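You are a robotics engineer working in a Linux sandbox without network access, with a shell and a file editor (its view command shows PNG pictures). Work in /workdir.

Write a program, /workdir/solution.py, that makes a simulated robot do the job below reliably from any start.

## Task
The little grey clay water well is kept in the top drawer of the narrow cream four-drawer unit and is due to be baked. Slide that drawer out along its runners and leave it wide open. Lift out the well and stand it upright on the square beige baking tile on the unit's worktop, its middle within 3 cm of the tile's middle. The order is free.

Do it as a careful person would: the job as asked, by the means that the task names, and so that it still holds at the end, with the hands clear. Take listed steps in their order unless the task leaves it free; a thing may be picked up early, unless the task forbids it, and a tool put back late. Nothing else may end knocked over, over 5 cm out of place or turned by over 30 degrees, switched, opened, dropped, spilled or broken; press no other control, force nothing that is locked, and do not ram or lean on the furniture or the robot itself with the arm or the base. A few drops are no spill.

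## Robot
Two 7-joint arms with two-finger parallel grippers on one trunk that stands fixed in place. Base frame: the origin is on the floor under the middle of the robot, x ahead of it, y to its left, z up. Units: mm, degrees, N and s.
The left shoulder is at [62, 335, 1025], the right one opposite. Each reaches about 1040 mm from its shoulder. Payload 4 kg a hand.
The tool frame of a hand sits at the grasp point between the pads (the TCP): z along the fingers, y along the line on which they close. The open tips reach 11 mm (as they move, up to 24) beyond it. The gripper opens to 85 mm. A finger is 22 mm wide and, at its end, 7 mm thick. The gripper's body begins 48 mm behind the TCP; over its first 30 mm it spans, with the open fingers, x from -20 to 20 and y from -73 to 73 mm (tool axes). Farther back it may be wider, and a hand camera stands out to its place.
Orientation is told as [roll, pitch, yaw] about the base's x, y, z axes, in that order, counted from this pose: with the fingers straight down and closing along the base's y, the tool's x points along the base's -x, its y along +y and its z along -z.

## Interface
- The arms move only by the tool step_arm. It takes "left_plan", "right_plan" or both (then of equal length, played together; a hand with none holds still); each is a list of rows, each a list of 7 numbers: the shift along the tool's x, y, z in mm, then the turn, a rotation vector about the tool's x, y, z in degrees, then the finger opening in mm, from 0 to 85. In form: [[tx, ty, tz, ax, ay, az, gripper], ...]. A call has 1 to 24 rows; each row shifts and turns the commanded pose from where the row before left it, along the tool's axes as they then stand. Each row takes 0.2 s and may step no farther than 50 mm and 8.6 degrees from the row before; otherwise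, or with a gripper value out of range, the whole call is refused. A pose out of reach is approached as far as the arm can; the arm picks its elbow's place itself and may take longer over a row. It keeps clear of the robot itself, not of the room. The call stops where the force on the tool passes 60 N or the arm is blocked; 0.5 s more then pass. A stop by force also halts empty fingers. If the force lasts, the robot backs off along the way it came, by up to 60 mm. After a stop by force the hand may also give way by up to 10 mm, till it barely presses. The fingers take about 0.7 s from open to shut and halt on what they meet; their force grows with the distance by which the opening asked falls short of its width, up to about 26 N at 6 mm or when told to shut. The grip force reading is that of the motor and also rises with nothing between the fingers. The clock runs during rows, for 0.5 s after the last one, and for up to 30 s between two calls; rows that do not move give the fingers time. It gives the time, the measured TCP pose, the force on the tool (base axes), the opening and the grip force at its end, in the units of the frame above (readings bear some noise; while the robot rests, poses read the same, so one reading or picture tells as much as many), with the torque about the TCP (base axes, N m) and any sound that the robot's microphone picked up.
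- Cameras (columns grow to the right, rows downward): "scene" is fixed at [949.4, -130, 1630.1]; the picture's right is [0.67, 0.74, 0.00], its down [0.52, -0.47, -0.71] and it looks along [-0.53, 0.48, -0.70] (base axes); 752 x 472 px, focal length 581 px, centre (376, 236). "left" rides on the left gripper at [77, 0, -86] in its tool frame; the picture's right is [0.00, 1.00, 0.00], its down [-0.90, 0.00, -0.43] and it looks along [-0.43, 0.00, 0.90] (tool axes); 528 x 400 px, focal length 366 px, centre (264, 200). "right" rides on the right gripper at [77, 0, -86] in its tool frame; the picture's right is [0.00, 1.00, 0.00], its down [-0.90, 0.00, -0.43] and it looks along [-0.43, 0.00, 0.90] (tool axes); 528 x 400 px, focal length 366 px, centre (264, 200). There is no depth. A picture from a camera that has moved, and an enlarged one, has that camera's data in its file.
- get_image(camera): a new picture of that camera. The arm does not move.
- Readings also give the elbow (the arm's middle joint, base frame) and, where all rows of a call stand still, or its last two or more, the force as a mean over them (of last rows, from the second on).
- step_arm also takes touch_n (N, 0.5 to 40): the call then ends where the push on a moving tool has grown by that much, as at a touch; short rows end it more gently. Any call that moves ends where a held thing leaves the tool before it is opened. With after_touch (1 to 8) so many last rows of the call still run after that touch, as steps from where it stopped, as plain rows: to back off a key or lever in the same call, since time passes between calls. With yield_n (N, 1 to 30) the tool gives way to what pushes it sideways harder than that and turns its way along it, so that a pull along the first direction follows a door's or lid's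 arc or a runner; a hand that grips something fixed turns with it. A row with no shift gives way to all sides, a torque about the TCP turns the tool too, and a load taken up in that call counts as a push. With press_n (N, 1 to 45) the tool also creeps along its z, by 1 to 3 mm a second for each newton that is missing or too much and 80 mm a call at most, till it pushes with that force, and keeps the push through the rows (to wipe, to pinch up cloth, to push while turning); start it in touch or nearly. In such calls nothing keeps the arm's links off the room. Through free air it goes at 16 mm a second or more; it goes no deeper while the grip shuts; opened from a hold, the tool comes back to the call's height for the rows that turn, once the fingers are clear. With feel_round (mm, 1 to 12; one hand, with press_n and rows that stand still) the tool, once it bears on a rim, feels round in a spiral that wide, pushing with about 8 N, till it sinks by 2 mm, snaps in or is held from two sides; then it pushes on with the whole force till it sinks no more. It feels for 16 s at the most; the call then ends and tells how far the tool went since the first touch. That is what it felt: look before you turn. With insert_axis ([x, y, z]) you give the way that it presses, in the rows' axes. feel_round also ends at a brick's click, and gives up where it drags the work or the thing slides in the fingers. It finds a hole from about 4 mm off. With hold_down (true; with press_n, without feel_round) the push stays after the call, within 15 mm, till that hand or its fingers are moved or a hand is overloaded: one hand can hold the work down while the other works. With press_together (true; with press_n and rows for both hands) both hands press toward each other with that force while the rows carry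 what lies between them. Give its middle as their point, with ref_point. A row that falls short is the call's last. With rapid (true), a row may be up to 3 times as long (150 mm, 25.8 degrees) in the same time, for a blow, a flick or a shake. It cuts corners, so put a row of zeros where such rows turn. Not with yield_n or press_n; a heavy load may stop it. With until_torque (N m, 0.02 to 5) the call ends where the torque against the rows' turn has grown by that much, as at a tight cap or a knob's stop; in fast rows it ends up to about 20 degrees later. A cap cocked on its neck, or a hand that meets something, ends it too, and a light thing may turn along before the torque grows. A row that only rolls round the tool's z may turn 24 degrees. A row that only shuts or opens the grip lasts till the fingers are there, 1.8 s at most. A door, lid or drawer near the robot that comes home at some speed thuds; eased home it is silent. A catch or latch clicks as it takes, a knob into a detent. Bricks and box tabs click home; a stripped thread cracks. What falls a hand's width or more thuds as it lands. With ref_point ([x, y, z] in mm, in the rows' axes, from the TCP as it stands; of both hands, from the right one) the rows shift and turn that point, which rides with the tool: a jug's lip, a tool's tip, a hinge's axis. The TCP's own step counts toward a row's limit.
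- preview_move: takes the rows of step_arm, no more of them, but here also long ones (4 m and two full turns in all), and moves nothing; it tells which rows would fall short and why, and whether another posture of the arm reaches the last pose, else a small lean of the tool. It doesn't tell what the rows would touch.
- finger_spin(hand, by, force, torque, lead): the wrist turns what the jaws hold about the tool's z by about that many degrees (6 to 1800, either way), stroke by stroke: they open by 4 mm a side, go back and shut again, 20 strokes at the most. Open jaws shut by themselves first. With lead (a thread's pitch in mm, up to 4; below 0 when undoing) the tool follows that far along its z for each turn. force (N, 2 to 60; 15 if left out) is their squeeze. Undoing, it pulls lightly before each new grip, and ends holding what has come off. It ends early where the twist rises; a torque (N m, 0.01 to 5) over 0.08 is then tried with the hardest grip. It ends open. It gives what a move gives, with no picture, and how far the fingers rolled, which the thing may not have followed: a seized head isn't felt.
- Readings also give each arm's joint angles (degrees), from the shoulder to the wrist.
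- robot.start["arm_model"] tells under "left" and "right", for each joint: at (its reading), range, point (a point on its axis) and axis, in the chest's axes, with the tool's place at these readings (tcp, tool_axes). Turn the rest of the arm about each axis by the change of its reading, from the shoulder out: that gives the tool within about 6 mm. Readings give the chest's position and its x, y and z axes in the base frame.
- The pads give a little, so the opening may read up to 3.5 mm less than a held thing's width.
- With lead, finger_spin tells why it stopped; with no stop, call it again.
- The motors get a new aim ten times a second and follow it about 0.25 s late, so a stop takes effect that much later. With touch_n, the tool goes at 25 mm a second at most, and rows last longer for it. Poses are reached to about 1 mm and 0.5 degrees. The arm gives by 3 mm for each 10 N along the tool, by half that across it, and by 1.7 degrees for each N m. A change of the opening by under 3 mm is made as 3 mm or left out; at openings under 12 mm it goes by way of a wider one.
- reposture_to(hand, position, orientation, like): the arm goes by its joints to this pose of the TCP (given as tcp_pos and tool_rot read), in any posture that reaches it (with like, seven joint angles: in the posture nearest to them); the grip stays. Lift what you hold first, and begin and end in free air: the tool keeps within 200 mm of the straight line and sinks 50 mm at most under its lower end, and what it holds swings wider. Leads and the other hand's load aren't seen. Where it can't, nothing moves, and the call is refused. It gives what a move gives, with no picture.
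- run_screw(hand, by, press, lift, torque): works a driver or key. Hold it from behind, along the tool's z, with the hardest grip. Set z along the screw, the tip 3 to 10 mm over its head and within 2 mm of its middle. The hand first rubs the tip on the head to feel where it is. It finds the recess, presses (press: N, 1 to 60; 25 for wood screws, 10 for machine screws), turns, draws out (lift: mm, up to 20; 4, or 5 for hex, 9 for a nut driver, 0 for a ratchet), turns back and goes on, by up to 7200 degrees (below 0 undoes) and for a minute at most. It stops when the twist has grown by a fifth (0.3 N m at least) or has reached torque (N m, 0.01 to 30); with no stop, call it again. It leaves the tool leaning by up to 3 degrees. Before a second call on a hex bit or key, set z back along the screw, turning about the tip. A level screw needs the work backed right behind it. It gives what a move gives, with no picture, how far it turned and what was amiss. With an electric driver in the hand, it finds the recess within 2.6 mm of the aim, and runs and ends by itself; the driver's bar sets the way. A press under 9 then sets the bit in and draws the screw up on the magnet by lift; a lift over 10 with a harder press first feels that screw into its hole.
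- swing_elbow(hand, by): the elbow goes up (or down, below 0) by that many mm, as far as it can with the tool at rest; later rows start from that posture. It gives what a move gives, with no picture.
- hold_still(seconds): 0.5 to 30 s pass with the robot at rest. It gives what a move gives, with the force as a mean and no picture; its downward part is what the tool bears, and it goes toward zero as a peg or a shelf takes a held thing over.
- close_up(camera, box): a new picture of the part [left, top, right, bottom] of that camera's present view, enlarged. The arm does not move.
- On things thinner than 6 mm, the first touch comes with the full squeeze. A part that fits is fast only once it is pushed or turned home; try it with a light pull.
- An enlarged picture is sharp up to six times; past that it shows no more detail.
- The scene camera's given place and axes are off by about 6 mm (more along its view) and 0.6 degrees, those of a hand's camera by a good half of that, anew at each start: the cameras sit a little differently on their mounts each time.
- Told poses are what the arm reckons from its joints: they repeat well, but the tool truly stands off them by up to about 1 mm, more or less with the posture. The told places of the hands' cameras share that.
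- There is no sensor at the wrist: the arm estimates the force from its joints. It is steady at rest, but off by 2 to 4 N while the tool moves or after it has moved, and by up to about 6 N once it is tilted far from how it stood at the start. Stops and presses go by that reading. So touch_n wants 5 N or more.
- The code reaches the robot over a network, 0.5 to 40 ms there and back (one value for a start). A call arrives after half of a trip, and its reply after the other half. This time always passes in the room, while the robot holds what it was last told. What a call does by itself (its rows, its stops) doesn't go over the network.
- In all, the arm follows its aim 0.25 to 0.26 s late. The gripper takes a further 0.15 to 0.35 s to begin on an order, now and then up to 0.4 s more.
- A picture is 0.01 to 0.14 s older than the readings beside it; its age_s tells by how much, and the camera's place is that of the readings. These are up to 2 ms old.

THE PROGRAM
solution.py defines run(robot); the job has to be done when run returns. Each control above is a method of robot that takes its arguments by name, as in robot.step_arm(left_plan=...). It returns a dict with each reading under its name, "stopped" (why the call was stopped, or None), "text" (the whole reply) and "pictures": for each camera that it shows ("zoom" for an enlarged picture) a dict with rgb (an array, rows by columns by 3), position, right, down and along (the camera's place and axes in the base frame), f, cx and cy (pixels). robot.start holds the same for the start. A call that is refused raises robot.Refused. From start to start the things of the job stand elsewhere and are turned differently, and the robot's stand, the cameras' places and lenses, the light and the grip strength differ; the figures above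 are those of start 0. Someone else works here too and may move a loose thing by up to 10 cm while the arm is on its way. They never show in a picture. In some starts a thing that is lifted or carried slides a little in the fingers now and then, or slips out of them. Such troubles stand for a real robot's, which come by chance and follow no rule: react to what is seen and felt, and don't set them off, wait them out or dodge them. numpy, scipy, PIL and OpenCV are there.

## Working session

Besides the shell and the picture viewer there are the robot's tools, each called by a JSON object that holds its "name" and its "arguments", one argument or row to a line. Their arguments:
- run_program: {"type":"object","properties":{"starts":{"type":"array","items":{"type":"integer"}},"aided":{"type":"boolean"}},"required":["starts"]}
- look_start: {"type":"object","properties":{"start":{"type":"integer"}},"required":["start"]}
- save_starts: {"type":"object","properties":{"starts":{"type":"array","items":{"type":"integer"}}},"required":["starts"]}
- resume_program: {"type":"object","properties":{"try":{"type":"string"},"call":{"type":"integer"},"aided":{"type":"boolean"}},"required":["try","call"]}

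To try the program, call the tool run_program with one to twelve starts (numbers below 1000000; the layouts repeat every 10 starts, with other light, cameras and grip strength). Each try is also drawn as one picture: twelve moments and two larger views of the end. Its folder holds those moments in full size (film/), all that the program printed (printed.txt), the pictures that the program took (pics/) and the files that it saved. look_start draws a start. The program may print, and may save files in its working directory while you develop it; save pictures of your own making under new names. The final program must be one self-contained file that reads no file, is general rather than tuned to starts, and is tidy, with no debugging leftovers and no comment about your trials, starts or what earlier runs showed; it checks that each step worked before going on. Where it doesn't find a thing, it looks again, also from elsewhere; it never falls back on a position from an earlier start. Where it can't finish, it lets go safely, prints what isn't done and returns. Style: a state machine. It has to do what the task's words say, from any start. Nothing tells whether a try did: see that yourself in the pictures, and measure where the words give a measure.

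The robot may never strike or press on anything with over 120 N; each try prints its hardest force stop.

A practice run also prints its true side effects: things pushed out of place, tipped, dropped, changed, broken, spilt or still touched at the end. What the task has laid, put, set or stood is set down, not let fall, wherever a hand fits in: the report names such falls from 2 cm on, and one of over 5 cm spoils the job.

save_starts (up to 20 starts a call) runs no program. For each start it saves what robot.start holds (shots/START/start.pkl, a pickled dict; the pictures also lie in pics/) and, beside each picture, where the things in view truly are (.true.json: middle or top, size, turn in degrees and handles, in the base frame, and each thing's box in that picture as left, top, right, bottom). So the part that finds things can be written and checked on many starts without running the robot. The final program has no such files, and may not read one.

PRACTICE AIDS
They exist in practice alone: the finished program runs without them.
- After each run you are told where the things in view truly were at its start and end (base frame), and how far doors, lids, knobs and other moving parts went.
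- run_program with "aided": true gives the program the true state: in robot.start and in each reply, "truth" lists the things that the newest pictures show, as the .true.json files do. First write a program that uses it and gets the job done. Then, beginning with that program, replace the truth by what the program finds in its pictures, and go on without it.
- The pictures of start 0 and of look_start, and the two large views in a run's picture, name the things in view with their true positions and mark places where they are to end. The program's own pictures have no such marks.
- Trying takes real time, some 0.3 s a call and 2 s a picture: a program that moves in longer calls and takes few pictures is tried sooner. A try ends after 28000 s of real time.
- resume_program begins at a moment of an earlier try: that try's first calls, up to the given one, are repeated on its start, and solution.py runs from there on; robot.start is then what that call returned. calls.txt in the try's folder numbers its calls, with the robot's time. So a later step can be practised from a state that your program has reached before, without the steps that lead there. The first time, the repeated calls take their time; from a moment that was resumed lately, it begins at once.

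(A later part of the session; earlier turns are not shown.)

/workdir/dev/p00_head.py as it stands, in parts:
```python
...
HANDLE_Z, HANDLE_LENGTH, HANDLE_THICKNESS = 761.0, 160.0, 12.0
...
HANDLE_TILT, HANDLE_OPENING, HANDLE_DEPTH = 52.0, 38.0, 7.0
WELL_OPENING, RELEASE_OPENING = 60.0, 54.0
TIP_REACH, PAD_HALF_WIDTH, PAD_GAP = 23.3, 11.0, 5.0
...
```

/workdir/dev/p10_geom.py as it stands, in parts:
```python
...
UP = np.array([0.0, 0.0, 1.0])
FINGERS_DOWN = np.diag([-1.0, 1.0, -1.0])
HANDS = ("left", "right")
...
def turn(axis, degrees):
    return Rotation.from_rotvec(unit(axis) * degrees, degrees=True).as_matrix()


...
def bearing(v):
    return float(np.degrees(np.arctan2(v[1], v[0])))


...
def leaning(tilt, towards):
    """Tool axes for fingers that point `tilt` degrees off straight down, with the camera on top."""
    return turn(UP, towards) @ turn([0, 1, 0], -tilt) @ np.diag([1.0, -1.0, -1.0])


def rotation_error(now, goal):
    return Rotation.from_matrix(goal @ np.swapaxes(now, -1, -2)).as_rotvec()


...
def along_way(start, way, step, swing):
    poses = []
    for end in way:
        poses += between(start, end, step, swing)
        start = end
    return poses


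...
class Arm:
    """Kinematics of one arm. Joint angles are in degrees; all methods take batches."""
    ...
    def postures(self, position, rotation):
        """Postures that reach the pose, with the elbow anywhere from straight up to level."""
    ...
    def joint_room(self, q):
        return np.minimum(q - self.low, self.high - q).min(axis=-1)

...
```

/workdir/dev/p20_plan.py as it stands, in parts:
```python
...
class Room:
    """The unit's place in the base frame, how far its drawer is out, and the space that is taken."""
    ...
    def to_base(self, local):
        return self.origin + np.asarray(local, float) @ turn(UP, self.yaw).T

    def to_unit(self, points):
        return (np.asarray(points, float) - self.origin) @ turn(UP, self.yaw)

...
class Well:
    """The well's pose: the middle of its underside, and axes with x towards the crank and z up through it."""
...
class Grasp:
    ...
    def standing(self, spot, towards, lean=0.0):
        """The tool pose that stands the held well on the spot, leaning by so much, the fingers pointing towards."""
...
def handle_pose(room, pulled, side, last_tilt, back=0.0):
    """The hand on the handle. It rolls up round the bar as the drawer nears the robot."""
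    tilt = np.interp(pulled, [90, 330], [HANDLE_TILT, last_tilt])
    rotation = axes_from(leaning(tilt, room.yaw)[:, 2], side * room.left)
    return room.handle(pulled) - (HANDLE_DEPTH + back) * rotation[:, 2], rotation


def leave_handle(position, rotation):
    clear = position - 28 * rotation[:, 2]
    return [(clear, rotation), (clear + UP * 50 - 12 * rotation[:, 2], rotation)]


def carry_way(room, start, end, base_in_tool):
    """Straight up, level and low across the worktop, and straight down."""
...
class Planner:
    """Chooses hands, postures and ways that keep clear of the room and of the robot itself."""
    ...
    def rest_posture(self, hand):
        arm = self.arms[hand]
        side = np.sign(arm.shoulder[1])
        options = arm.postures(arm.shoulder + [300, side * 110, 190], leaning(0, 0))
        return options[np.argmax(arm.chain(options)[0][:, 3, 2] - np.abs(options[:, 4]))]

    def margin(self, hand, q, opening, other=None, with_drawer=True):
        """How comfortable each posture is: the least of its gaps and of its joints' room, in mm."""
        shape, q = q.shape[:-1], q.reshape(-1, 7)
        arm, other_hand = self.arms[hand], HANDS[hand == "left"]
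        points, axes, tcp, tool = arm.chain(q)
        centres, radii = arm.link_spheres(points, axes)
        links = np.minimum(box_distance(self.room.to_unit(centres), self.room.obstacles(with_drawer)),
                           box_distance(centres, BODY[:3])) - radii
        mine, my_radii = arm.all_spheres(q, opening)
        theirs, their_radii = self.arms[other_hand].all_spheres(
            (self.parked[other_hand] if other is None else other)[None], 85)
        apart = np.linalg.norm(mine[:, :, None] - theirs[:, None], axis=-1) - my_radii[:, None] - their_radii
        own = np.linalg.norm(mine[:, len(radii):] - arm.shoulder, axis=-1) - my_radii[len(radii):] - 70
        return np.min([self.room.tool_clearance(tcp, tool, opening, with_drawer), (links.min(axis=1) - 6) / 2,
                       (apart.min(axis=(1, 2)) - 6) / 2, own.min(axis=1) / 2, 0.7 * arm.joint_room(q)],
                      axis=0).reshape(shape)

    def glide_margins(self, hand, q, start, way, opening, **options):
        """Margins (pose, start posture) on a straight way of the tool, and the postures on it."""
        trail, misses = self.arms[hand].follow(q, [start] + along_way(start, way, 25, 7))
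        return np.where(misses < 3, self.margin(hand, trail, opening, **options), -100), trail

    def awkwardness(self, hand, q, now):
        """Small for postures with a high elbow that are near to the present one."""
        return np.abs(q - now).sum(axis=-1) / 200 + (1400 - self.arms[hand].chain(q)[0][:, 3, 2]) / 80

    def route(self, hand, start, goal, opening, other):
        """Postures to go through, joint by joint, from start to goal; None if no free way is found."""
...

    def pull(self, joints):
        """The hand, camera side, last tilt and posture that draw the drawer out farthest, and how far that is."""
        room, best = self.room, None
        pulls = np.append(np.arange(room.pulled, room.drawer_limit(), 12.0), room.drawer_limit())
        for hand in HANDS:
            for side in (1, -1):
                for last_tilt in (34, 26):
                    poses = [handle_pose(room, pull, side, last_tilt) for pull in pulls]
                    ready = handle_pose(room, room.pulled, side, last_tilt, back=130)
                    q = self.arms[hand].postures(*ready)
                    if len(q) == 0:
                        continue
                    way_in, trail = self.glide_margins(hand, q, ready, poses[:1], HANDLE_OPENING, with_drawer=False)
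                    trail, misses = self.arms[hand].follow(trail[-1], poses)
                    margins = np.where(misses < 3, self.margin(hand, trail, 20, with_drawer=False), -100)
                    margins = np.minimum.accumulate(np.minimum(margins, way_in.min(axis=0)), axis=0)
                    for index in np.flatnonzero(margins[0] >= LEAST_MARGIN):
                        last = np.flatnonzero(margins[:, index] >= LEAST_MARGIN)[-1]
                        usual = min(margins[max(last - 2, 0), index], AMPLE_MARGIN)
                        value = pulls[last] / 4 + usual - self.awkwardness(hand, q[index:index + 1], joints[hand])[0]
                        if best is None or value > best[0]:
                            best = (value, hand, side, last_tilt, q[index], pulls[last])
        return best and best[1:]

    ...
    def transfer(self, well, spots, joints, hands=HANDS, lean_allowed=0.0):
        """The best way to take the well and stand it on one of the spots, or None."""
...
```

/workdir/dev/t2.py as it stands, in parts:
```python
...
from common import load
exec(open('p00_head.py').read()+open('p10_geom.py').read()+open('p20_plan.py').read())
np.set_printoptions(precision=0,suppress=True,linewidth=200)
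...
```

```bash
cd /workdir/dev; python3 - <<'E'
s=open('p20_plan.py').read()
s=s.replace("RELEASE_OPENING","WELL_OPENING")
s=s.replace("[300, side * 110, 190]","[340, side * 110, 170]")
s=s.replace("""own.min(axis=1) / 2, 0.7 * arm.joint_room(q)],""","""own.min(axis=1) / 2, 0.7 * arm.joint_room(q)],""")
s=s.replace("""        return np.where(misses < 3, self.margin(hand, trail, opening, **options), -100), trail
""","""        margins = np.minimum(self.margin(hand, trail, opening, **options), np.abs(trail[..., 5]) - 3)
        return np.where(misses < 3, margins, -100), trail
""")
s=s.replace('''    def pull(self, joints):''','''    def viewpoints(self, target, distance, joints, hands=HANDS, tilts=(18, 28, 38), bearings=range(0, 360, 30)):
        """Hands and postures from which a hand camera sees the target clear of the fingers, the handiest first."""
        found = []
        for tilt in tilts:
            for towards in bearings:
                rotation = leaning(tilt, self.room.yaw + towards)
                position = target - rotation @ (CAMERA_PLACE + distance * CAMERA_SIGHT)
                for hand in hands:
                    q = self.arms[hand].postures(position, rotation)
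                    if len(q):
                        margins = self.margin(hand, q, 85)
                        costs = self.awkwardness(hand, q, joints[hand]) - np.minimum(margins, 20) / 10
                        costs[margins < 10] = np.inf
                        found.append((costs.min(), hand, q[np.argmin(costs)]))
        return [entry[1:] for entry in sorted(found, key=lambda entry: entry[0]) if entry[0] < np.inf]

    def pull(self, joints):''')
open('p20_plan.py','w').write(s)
s=open('p00_head.py').read()
s=s.replace("WELL_OPENING, RELEASE_OPENING = 60.0, 54.0","WELL_OPENING = 60.0")
s+="""CAMERA_PLACE = np.array([77.0, 0.0, -86.0])  # in the tool frame
CAMERA_SIGHT = np.array([-0.33, 0.0, 0.944])  # a line of sight that passes well over the fingertips
"""
open('p00_head.py','w').write(s)
E
cat > p30_view.py <<'E'


# ---------------------------------------------------------------- pictures

class View:
    """A picture with its camera. What the hand's own fingers hide is marked as unseen."""

    def __init__(self, picture, hand_pose=None, opening=85.0):
        self.rgb = np.ascontiguousarray(picture["rgb"])
        self.position = np.array(picture["position"], float)
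        self.axes = np.column_stack([picture["right"], picture["down"], picture["along"]])
        self.focal, self.centre = picture["f"], np.array([picture["cx"], picture["cy"]]) - 0.5
        self.seen = np.ones(self.rgb.shape[:2], np.uint8)
        if hand_pose is not None:
            self._hide_fingers(*hand_pose, opening / 2)

    def _hide_fingers(self, tcp, tool, half):
        tip = 27.0 - 13.0 * (half / 42.5) ** 3
        for side in (-1, 1):
            pad = [(x, side * y, z) for x in (-13, 14) for y in (half - 3, half + 16) for z in (tip, tip - 44)]
            link = [(x, side * y, z) for x in (-18, 20) for y, z in
                    ((half - 3, tip - 40), (half + 32, tip - 42), (75, -60), (5, -52))]
            for part in (pad, link):
                outline = cv2.convexHull(self.project(tcp + np.array(part) @ tool.T).astype(np.int32))
                cv2.fillConvexPoly(self.seen, outline, 0)

    def project(self, points):
        local = (np.asarray(points, float) - self.position) @ self.axes
        return self.centre + self.focal * local[..., :2] / np.maximum(local[..., 2:], 5.0)

    def on_level(self, pixel, height):
        """Where the line of sight through the pixel meets the level plane."""
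        ray = self.axes @ np.append((np.asarray(pixel) - self.centre) / self.focal, 1.0)
        return self.position + ray * (height - self.position[2]) / min(ray[2], -1e-6)

    def sample(self, image, points):
        """The values of an image of this view at the points, and which of the points are seen."""
        at = np.clip(self.project(points), -9999, 9999).astype(np.float32)
        return (cv2.remap(image, at, None, cv2.INTER_LINEAR, borderMode=cv2.BORDER_REPLICATE),
                cv2.remap(self.seen, at, None, cv2.INTER_NEAREST) > 0)
E
cat > p50_rig.py <<'E'


# ---------------------------------------------------------------- the robot

class Setback(Exception):
    """A step did not go as planned."""


class Rig:
    """The robot's controls and readings, in base-frame poses."""

    def __init__(self, robot):
        self.robot, self.reading = robot, robot.start
        self.arms = {hand: Arm(robot.start, hand) for hand in HANDS}
        self.opening = {hand: 85.0 for hand in HANDS}

    def pose(self, hand):
        spin = Rotation.from_euler("xyz", self.reading[hand + "_tool_rot"], degrees=True)
        return np.array(self.reading[hand + "_tcp_pos"], float), spin.as_matrix() @ FINGERS_DOWN

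    def joints(self):
        return {hand: np.array(self.reading[hand + "_joint angles"], float) for hand in HANDS}

    def width(self, hand):
        return self.reading[hand + "_width"]

    def force(self, hand):
        return np.array(self.reading[hand + "_force"], float)

    def call(self, control, **arguments):
        try:
            reply = getattr(self.robot, control)(**arguments)
        except self.robot.Refused as refusal:
            raise Setback(f"{control} was refused: {refusal}") from refusal
        self.reading = {**self.reading, **reply}
        return reply

    def glide(self, hand, way, step=25.0, start=None, **options):
        """Runs the tool straight through the poses; returns why it was stopped, or None.

        The rows count from the pose last commanded, which under load is not the one measured: give it as start.
        """
        position, rotation = start = start or self.pose(hand)
        rows = []
        for next_position, next_rotation in along_way(start, way, step, 6.0):
            spin = np.degrees(rotation.T @ rotation_error(rotation, next_rotation))
            rows.append([*map(float, rotation.T @ (next_position - position)), *map(float, spin), self.opening[hand]])
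            position, rotation = next_position, next_rotation
        for first in range(0, len(rows), 24):
            stopped = self.call("step_arm", **{hand + "_plan": rows[first:first + 24]}, **options)["stopped"]
            if stopped:
                return stopped
        return None

    def grip(self, hand, opening):
        self.opening[hand] = float(opening)
        self.call("step_arm", **{hand + "_plan": [[0.0] * 6 + [float(opening)]]})
        return self.width(hand)

    def swing(self, hand, goal):
        """Goes to the posture joint by joint, in legs short enough for the way to be the planned one."""
        start = self.joints()[hand]
        legs = int(np.abs(goal - start).max() / 60) + 1
        for leg in range(1, legs + 1):
            q = start + (goal - start) * leg / legs
            position, rotation = self.arms[hand].pose(q)
            angles = Rotation.from_matrix(rotation @ FINGERS_DOWN).as_euler("xyz", degrees=True)
            reply = self.call("reposture_to", hand=hand, position=position.tolist(), orientation=angles.tolist(),
                              like=q.tolist())
            if reply["stopped"] or np.linalg.norm(self.pose(hand)[0] - position) > 15:
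                raise Setback(f"the {hand} arm did not reach its posture: {reply['stopped']}")

    def wrap(self, picture, camera):
        return View(picture, self.pose(camera), self.width(camera)) if camera in HANDS else View(picture)

    def view(self, camera):
        return self.wrap(self.call("get_image", camera=camera)["pictures"][camera], camera)
E
cat > aid_job.py <<'E'

import pickle, time
np.set_printoptions(precision=1,suppress=True,linewidth=200)
_call=Rig.call
def call(self,control,**a):
    try: rep=_call(self,control,**a)
    except Setback as e:
        print('   REFUSED',e); raise
    if control in('step_arm','reposture_to'):
        h=a.get('hand') or ('left' if 'left_plan' in a else 'right')
        extra=[l[:150] for l in rep['text'].split('\n') if not l.startswith(('left_','right_','chest','t:')) and 'joints allow' not in l]
        print('  ',control[:4],h[0],rep['t'],rep[h+'_tcp_pos'],'F',rep[h+'_force'],'w',rep[h+'_width'],'q',np.round(rep[h+'_joint angles']).astype(int),('dq %.0f'%np.abs(np.array(a['like'])-rep[h+'_joint angles']).max()) if 'like' in a else '',extra or '')
    return rep
Rig.call=call
def run(robot):
    rig=Rig(robot); n=[0]; known={}
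    def look(cam,tag):
        rep=rig.call('get_image',camera=cam); n[0]+=1
        hp=(rig.pose(cam),rig.width(cam)) if cam in HANDS else None
        pickle.dump((rep['pictures'][cam],rep['truth'],hp,tag),open(f'v{n[0]:02d}_{tag}.pkl','wb'))
        for x in rep['truth']:
            key=x['name']+('top' if 'top' in x else '')
            val=[x.get(k) for k in('centre','top','yaw','tilt','now') if k in x]
            if key not in known or np.abs(np.hstack(val)-np.hstack([known[key].get(k) for k in('centre','top','yaw','tilt','now') if k in x])).max()>1.5:
                if key in known or 'well' in key: print('TRUTH',tag,key,val)
            known[key]=x
    def well():
        x=known['clay water well']; z=x['foot_top_z'][0]
        A=turn(UP,x['yaw'])
        if x['tilt']>10: raise SystemError('tilted')
        return Well(np.array([*x['centre'][:2],z])-1.5*A[:,0],A,z)
    tile=lambda: np.array(known['baking tiletop']['top'])
    look('scene','start')
    dr=known['top drawer']; room=Room(dr['handles'][0],bearing(-np.array(dr['axis']))); pl=Planner(rig.arms,room)
    def travel(h,q):
        J=rig.joints(); r=pl.route(h,J[h],q,rig.width(h),J[HANDS[h=='left']])
        if r is None: raise SystemError('no route')
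        print('route',h,len(r))
        for x in r: rig.swing(h,x)
    def use(h):
        o=HANDS[h=='left']
        if np.abs(rig.joints()[o]-pl.parked[o]).max()>8: travel(o,pl.parked[o])
    try:
        h,side,lt,q,far=pl.pull(rig.joints()); print('pull',h,side,lt,far)
        use(h); travel(h,q); look(h,'handle')
        rig.opening[h]=HANDLE_OPENING
        rig.glide(h,[handle_pose(room,0,side,lt,45)]); look(h,'handle2')
        rig.glide(h,[handle_pose(room,0,side,lt)],step=8,touch_n=10)
        rig.grip(h,0); aim=handle_pose(room,0,side,lt); d=0
        while d<far:
            p,R=rig.pose(h); off=room.to_unit(p+HANDLE_DEPTH*R[:,2])-[0,0,HANDLE_Z]; off[0]=0
            d=min(far,d+(40 if d==0 else 100)); p,R=handle_pose(room,d,side,lt); p=p+turn(UP,room.yaw)@off
            st=rig.glide(h,[(p,R)],step=5 if d==40 else 12,start=aim); aim=(p,R)
            if st: break
        room.pulled=d
        rig.grip(h,30); rig.glide(h,leave_handle(*rig.pose(h))); rig.opening[h]=85; look(h,'left_handle')
        for rnd in range(4):
            if rnd==0 or 'clay water well' not in known or known['clay water well']['foot_top_z'][0]<800:
                h,q=pl.viewpoints(room.to_base([190-room.pulled,0,730]),360,rig.joints(),bearings=(-90,-60,60,90))[0]
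                use(h); travel(h,q); rig.grip(h,85); look(h,'drawer'); look('scene','scene')
            w=well()
            tr=pl.transfer(w,[tile()],rig.joints()); final=True
            if tr is None or (tr.margin<9 and w.floor<800):
                tr=pl.transfer(w,[room.to_base([a,b,870]) for a,b in[(54,122),(62,200),(54,-112)]],rig.joints()); final=False
            h,g=tr.hand,tr.grasp; print('transfer',h,g.tilt,final,tr.margin)
            use(h); rig.grip(h,WELL_OPENING); travel(h,tr.posture); look(h,'hover')
            if np.linalg.norm(well().base-w.base)>4: print('MOVED'); continue
            st=rig.glide(h,[(g.position+UP*30,g.rotation)]); look(h,'near')
            if np.linalg.norm(well().base-w.base)>4: print('MOVED2'); rig.glide(h,[(g.position+UP*70,g.rotation)]); continue
            st=rig.glide(h,[(g.position,g.rotation)],step=5,touch_n=8)
            rig.grip(h,0); look(h,'held')
            end=g.standing(tr.spot,tr.towards,tr.lean)
            way=carry_way(room,rig.pose(h),end,g.base_in_tool)
            st=rig.glide(h,way[:1],step=15); look(h,'lifted')
            if not st:
                st=rig.glide(h,way[1:-1],step=20); look(h,'over'); look('scene','over_s')
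            if st:
                rig.call('hold_still',seconds=1.5); look(h,'lost'); look('scene','lost_s'); print('LOST'); rig.grip(h,85)
                p,R=rig.pose(h); rig.glide(h,[(p+UP*60,R)]); look(h,'lost2'); continue
            if final and np.linalg.norm(tile()-tr.spot)>5: print('TILE MOVED'); end=g.standing(tile(),tr.towards); rig.glide(h,[(end[0]+UP*30,end[1])])
            rig.glide(h,[(end[0]+UP*14,end[1])],step=8)
            st=rig.glide(h,[(end[0]-UP*6,end[1])],step=2,touch_n=6); print('touch at',rig.pose(h)[0]-end[0]); look(h,'down')
            rig.grip(h,WELL_OPENING); p,R=rig.pose(h)
            rig.glide(h,[(p+UP*70-R[:,2]*30,R)],step=15); look(h,'after')
            if final: break
        travel(h,pl.parked[h]); look('scene','end')
    except (SystemError,Setback) as e: print('ABORT',e)
E
cat p00_head.py p10_geom.py p20_plan.py p30_view.py p50_rig.py aid_job.py > ../solution.py
```

```text
(no output)
```

{"name": "run_program", "arguments": {
  "starts": [0,7],
  "aided": true
}}

```text
start 0: the program ran to its end; ended at 84 s after 50 calls; force stops 0; side effects: none; picture: runs/005_start0/film.png
truly, at the start (base frame, mm): top drawer middle [714.0, 481.0, 748.0], slid to 0.0 (shut 0.0, open 445.0); baking tile top [760.0, 576.0, 876.0], turned -45.0 degrees; clay oven temperature dial middle [512.0, 538.0, 1062.0], turned to 0.0 degrees (shut 0.0, open 270.0); clay oven timer dial middle [512.0, 538.0, 964.0], turned to 0.0 degrees (shut 0.0, open 270.0); clay oven door middle [367.0, 704.0, 1013.0], turned to -0.0 degrees (shut 0.0, open 88.0); trivet middle [647.0, 414.0, 879.0], turned -45.0 degrees; sheeter crank middle [659.0, -61.0, 881.0], turned to 0.0 degrees (shut 0.0, open 360.0); baking tile middle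 [760.0, 576.0, 873.0], turned -42.0 degrees; rear roller middle [712.0, -65.0, 865.0], turned to 0.0 degrees (shut 0.0, open 360.0)
truly, at the end (base frame, mm): top drawer middle [422.0, 188.0, 748.0], slid to 413.7 (shut 0.0, open 445.0); clay water well middle [762.0, 577.0, 901.0], turned -95.0 degrees; baking tile top [760.0, 576.0, 876.0], turned -45.0 degrees; clay oven temperature dial middle [512.0, 538.0, 1062.0], turned to 0.0 degrees (shut 0.0, open 270.0); clay oven timer dial middle [512.0, 538.0, 964.0], turned to 0.0 degrees (shut 0.0, open 270.0); clay oven door middle [367.0, 704.0, 1013.0], turned to -0.0 degrees (shut 0.0, open 88.0); trivet middle [647.0, 414.0, 879.0], turned -45.0 degrees
truly, parts that move: top drawer slides from 0 (shut) to 445 (open) mm: 0 at the start, 0 to 413.7 on the way, 413.7 at the end; clay oven temperature dial turns from 0 (shut) to 270 (open) degrees: 0 at the start, 0 to 0 on the way, 0 at the end; clay oven timer dial turns from 0 (shut) to 270 (open) degrees: 0 at the start, 0 to 0 on the way, 0 at the end; clay oven door turns from 0 (shut) to 88 (open) degrees: -0 at the start, -0 to -0 on the way, -0 at the end; sheeter crank turns from 0 (shut) to 360 (open) degrees: 0 at the start, 0 to 0 on the way, 0 at the end; rear roller turns from 0 (shut) to 360 (open) degrees: 0 at the start, 0 to 0 on the way, 0 at the end; second drawer slides from 0 (shut) to 445 (open) mm: 0 at the start, 0 to 0 on the way, 0 at the end; third drawer slides from 0 (shut) to 445 (open) mm: 0 at the start, 0 to 0 on the way, 0 at the end
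_handle clay water well [[322.0, 144.0, 753.0], 47.0, 0]
route left 1
   repo l 37.1 [326.5, 57.8, 913.5] F [-0.9, 0.3, -1.2] w 30.4 q [  54   34  -11   95   25   77 -108] dq 2 
   repo l 39.8 [398.5, 118.7, 984.3] F [-0.2, 0.8, 0.1] w 30.4 q [  41   26    2   87   10   81 -147] dq 2 
   step l 41.1 [397.9, 118.1, 984.3] F [-0.5, 0.8, 0.0] w 85.1 q [  41   26    2   87   10   82 -147]  
transfer left 26 True 14.0
   step l 45.1 [397.9, 118.1, 984.3] F [-0.5, 0.9, 0.0] w 60.0 q [  41   26    2   87   10   82 -147]  
route left 1
   repo l 47.9 [372.3, 128.0, 920.2] F [0.0, 0.6, 0.0] w 60.0 q [  34   29    1   95    0   73 -106] dq 0 
   repo l 50.7 [346.5, 135.6, 869.1] F [0.5, -0.1, -0.2] w 60.0 q [ 27  32   0 103  -9  65 -65] dq 1 
   repo l 53.5 [324.0, 143.3, 828.9] F [1.3, 0.6, 0.1] w 60.0 q [ 19  36  -1 110 -18  56 -24] dq 1 
   step l 54.5 [323.5, 144.1, 788.3] F [1.1, 0.4, -0.9] w 60.0 q [ 19  41  -2 112 -19  50 -22]  
   step l 56.3 [323.4, 143.9, 759.2] F [1.3, 0.7, -0.1] w 60.0 q [ 19  44  -2 112 -20  46 -21]  
   step l 58.1 [323.4, 143.9, 759.3] F [1.3, 0.6, 0.1] w 32.4 q [ 19  44  -2 112 -20  46 -21]  
   step l 61.3 [324.1, 143.5, 942.7] F [0.3, 1.2, -0.3] w 31.5 q [ 20  24   0 103 -16  75 -31]  
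TRUTH lifted clay water well [[321.0, 144.0, 937.0], 53.0, 0]
   step l 66.8 [661.5, 475.9, 940.5] F [-0.2, 0.8, -1.4] w 31.5 q [ -7  44 -11  67  36  70  84]  
   step l 68.7 [760.0, 572.1, 940.6] F [-1.3, 0.3, 0.2] w 31.5 q [-21  52 -21  53  38  61 127]  
TRUTH over clay water well [[763.0, 575.0, 935.0], -95.0, 0]
   step l 70.1 [757.0, 575.0, 920.6] F [-1.2, 1.1, 0.3] w 31.5 q [-22  52 -20  56  39  57 125]  
   step l 73.1 [759.3, 573.3, 906.6] F [-1.4, 0.6, 0.6] w 31.5 q [-21  53 -20  57  39  55 125]  ["stopped in row 10 (left hand): the force on the tool changed by as much as was asked; the commanded pose now lies on the row's line, as far along as t"]
touch at [ 1.1 -0.6 -0.2]
TRUTH down clay water well [[762.0, 576.0, 901.0], -95.0, 0]
   step l 74.5 [759.3, 573.3, 906.6] F [-1.3, 0.8, 0.0] w 60.0 q [-21  53 -20  57  39  55 124]  
   step l 76.4 [749.8, 563.1, 1003.5] F [-0.8, 0.2, -0.5] w 60.0 q [-21  48 -22  50  36  67 130]  
route left 2
   repo l 78.8 [676.6, 517.2, 1085.7] F [-0.6, -0.3, -0.4] w 60.0 q [-16  35 -15  56  28  75  98] dq 0 
   repo l 81.2 [587.8, 474.3, 1153.7] F [-0.4, 0.0, -0.4] w 60.0 q [-12  23 -10  62  21  84  65] dq 2 
   repo l 84.3 [399.8, 440.1, 1195.1] F [0.0, 0.9, 1.1] w 60.0 q [-19   7   0  72   0 101  18] dq 1

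start 7: the program ran to its end; ended at 90 s after 54 calls; force stops 0; side effects: none; picture: runs/005_start7/film.png
truly, at the start (base frame, mm): top drawer middle [945.0, 135.0, 748.0], slid to 0.0 (shut 0.0, open 445.0); baking tile top [1045.0, 170.0, 876.0], turned -90.0 degrees; sheeter crank middle [522.0, -209.0, 881.0], turned to 0.0 degrees (shut 0.0, open 360.0); rear roller middle [557.0, -250.0, 865.0], turned to 0.0 degrees (shut 0.0, open 360.0); clay oven temperature dial middle [843.0, 318.0, 1062.0], turned to 0.0 degrees (shut 0.0, open 270.0); clay oven timer dial middle [843.0, 318.0, 964.0], turned to 0.0 degrees (shut 0.0, open 270.0)
truly, at the end (base frame, mm): top drawer middle [501.0, 135.0, 748.0], slid to 443.8 (shut 0.0, open 445.0); clay water well middle [1047.0, 168.0, 901.0], turned -40.0 degrees; baking tile top [1045.0, 170.0, 876.0], turned -90.0 degrees; sheeter crank middle [522.0, -209.0, 881.0], turned to 0.0 degrees (shut 0.0, open 360.0)
truly, parts that move: top drawer slides from 0 (shut) to 445 (open) mm: 0 at the start, 0 to 443.8 on the way, 443.8 at the end; sheeter crank turns from 0 (shut) to 360 (open) degrees: 0 at the start, 0 to 0 on the way, 0 at the end; rear roller turns from 0 (shut) to 360 (open) degrees: 0 at the start, 0 to 0 on the way, 0 at the end; clay oven temperature dial turns from 0 (shut) to 270 (open) degrees: 0 at the start, 0 to 0 on the way, 0 at the end; clay oven timer dial turns from 0 (shut) to 270 (open) degrees: 0 at the start, 0 to 0 on the way, 0 at the end; second drawer slides from 0 (shut) to 445 (open) mm: 0 at the start, 0 to 0 on the way, 0 at the end; third drawer slides from 0 (shut) to 445 (open) mm: 0 at the start, 0 to 0 on the way, 0 at the end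; clay oven door turns from 0 (shut) to 88 (open) degrees: -0 at the start, -0 to -0 on the way, -0 at the end
.6, 1007.9] F [0.7, 2.5, -1.3] w 30.3 q [ 35  27 -25  88  40  67  87] dq 1 
   repo r 42.9 [501.0, -280.9, 1097.9] F [2.2, 2.1, -1.8] w 30.3 q [  9  17 -12  80  20  84  52] dq 1 
   repo r 45.3 [399.9, -440.2, 1195.2] F [1.4, 1.4, -2.0] w 30.3 q [-15   7   4  72   0 101  19] dq 3 
route left 1
   repo l 48.7 [435.5, 168.4, 984.0] F [1.6, 1.1, -0.1] w 85.2 q [ 12   9  -2 112 -17  48  57] dq 2 
   step l 49.5 [435.7, 168.6, 984.0] F [1.5, 0.9, -0.1] w 85.2 q [ 12   9  -2 112 -17  48  57]  
transfer left 60 True 11.208812206859477
   step l 51.1 [435.7, 168.6, 984.0] F [1.6, 1.0, -0.1] w 60.3 q [ 12   9  -2 112 -17  48  57]  
route left 2
   repo l 53.6 [536.3, 159.1, 884.2] F [-0.4, 2.2, 1.3] w 60.3 q [ 25  24   5 117   2  13  32] dq 1 
   repo l 56.3 [651.7, 180.8, 833.6] F [1.5, 0.9, 0.9] w 60.3 q [ 37  44  27 119  12 -27  -7] dq 2 
   repo l 59.0 [659.7, 105.1, 824.2] F [0.6, -0.3, -0.1] w 60.3 q [ 49  62  49 121  26 -65 -47] dq 3 
   step l 60.0 [660.9, 104.7, 784.2] F [-0.5, -0.3, 0.1] w 60.3 q [ 48  68  47 120  22 -68 -47]  
   step l 61.9 [659.0, 105.2, 754.1] F [-0.1, 0.1, 0.0] w 60.3 q [ 47  72  44 118  18 -70 -46]  
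   step l 63.2 [659.1, 105.0, 754.0] F [0.7, -0.9, 0.1] w 32.4 q [ 47  72  44 118  18 -70 -45]  
   step l 66.3 [659.8, 105.1, 939.6] F [3.0, 0.5, -3.1] w 32.4 q [ 52  44  54 121  42 -51 -53]  
TRUTH lifted clay water well [[670.0, 98.0, 939.0], -58.0, 0]
   step l 71.1 [1034.2, 173.7, 935.7] F [0.4, -0.2, 0.2] w 32.4 q [  19   79   64   24   99  -32 -158]  
TRUTH over clay water well [[1046.0, 170.0, 935.0], -40.0, 1]
   step l 72.2 [1034.9, 171.5, 916.6] F [-0.1, 0.0, 0.9] w 32.4 q [  19   81   64   24   99  -30 -158]  
   step l 74.9 [1035.3, 171.4, 901.7] F [-0.6, 0.0, 6.0] w 32.4 q [  19   82   63   24   98  -29 -156]  
touch at [ 0.3 -0.2 -0.5]
TRUTH down clay water well [[1048.0, 168.0, 901.0], -40.0, 0]
   step l 76.5 [1035.2, 171.2, 901.5] F [0.2, -0.2, 1.6] w 60.0 q [  19   82   63   24   98  -29 -156]  
   step l 78.2 [1008.5, 175.9, 981.6] F [1.0, 0.0, -0.9] w 60.0 q [  23   72   61   36   96  -33 -147]  
route left 2
   repo l 79.9 [987.6, 42.2, 1210.5] F [0.9, -0.4, -0.2] w 60.0 q [  30   61   55   35   86  -21 -141] dq 0 
   repo l 83.3 [913.1, 487.0, 1369.2] F [1.4, -0.2, 1.9] w 60.0 q [ 14  43  36  48  59  20 -89] dq 1 
   repo l 86.7 [655.3, 637.3, 1242.9] F [1.9, -1.2, 3.1] w 60.0 q [ -1  25  19  60  28  60 -35] dq 1 
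   repo l 90.0 [400.1, 439.1, 1195.1] F [1.9, 1.0, 0.2] w 60.0 q [-17   7   2  72   0 101  18] dq 1
```

```bash
cd /workdir/dev; head -22 ../runs/005_start7/printed.txt | cut -c1-170; grep TRUTH ../runs/005_start7/printed.txt
python3 - <<'E'
s=open('aid_job.py').read()
s=s.replace("_call=Rig.call","""import builtins
def print(*a):
    with open('log.txt','a') as f: builtins.print(*a,file=f)
_call=Rig.call""")
open('aid_job.py','w').write(s)
E
cat p00_head.py p10_geom.py p20_plan.py p30_view.py p50_rig.py aid_job.py > ../solution.py
```

```text
pull right -1 34 445.0
route left 2
   repo l 3.7 [448.9, 355.2, 1182.3] F [0.2, -0.4, -0.8] w 85.2 q [ 89 -30  65  89  22  81 111] dq 0 
   repo l 6.0 [463.5, 368.5, 1306.9] F [0.3, -1.2, -2.5] w 85.2 q [ 52 -20  47  81   4  73  87] dq 1 
   repo l 8.5 [430.1, 390.5, 1262.1] F [2.0, -0.2, 1.3] w 85.2 q [18 -6 24 76  3 87 52] dq 1 
   repo l 10.9 [400.1, 439.4, 1194.7] F [0.8, -0.1, 0.9] w 85.2 q [-16   7   2  72   0 101  18] dq 2 
route right 2
   repo r 13.2 [528.8, -32.6, 1024.7] F [1.4, 1.1, -0.9] w 85.2 q [ 31  31 -23  76  36  74 145] dq 1 
   repo r 16.7 [602.1, 135.3, 845.7] F [3.3, 2.2, 0.7] w 85.2 q [ 47  56 -19  83  92  54 147] dq 1 
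   step r 18.6 [669.1, 134.5, 792.3] F [0.7, 4.0, 0.3] w 38.1 q [ 44  65 -16  73  95  48 150]  
   step r 20.9 [704.0, 136.1, 765.4] F [-0.1, 4.4, 0.8] w 38.1 q [ 42  70 -16  66  95  47 153]  
   step r 22.0 [704.3, 136.1, 765.7] F [2.0, 3.9, -0.1] w 11.7 q [ 42  70 -16  66  96  46 152]  
   step r 24.3 [666.7, 135.7, 766.0] F [6.7, 3.4, -0.3] w 11.7 q [ 44  68 -15  73  98  48 146]  
   step r 26.6 [564.9, 135.8, 766.1] F [4.1, 2.9, -0.4] w 11.7 q [ 49  62 -18  86  96  53 137]  
   step r 28.9 [465.8, 136.1, 767.3] F [6.0, 6.1, 0.5] w 11.7 q [ 53  58 -23  93  88  55 136]  
   step r 31.2 [366.2, 136.1, 768.4] F [6.7, 5.3, -2.5] w 11.7 q [ 56  55 -29  98  81  57 134]  
   step r 33.5 [266.3, 136.0, 768.4] F [5.7, 5.1, -3.3] w 11.7 q [ 66  54 -31 102  77  62 124]  
   step r 34.3 [261.3, 136.0, 768.4] F [5.3, 5.6, -2.9] w 11.7 q [ 67  54 -32 102  77  62 124]  
   step r 35.8 [261.2, 136.0, 768.3] F [2.6, 2.6, 0.4] w 30.3 q [ 66  54 -32 102  77  62 124]  
   step r 37.3 [239.0, 134.7, 852.8] F [1.6, 2.8, -1.6] w 30.3 q [ 66  45 -36 101  67  68 132]  
TRUTH left_handle top drawer [[501.0, 135.0, 748.0], 443.8]
TRUTH left_handle clay water well [[670.0, 99.0, 753.0], -57.0, 0]
TRUTH left_handle top drawer [[501.0, 135.0, 748.0], 443.8]
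TRUTH left_handle clay water well [[670.0, 99.0, 753.0], -57.0, 0]
TRUTH lifted clay water well [[670.0, 98.0, 939.0], -58.0, 0]
TRUTH over clay water well [[1046.0, 170.0, 935.0], -40.0, 1]
TRUTH down clay water well [[1048.0, 168.0, 901.0], -40.0, 0]
```

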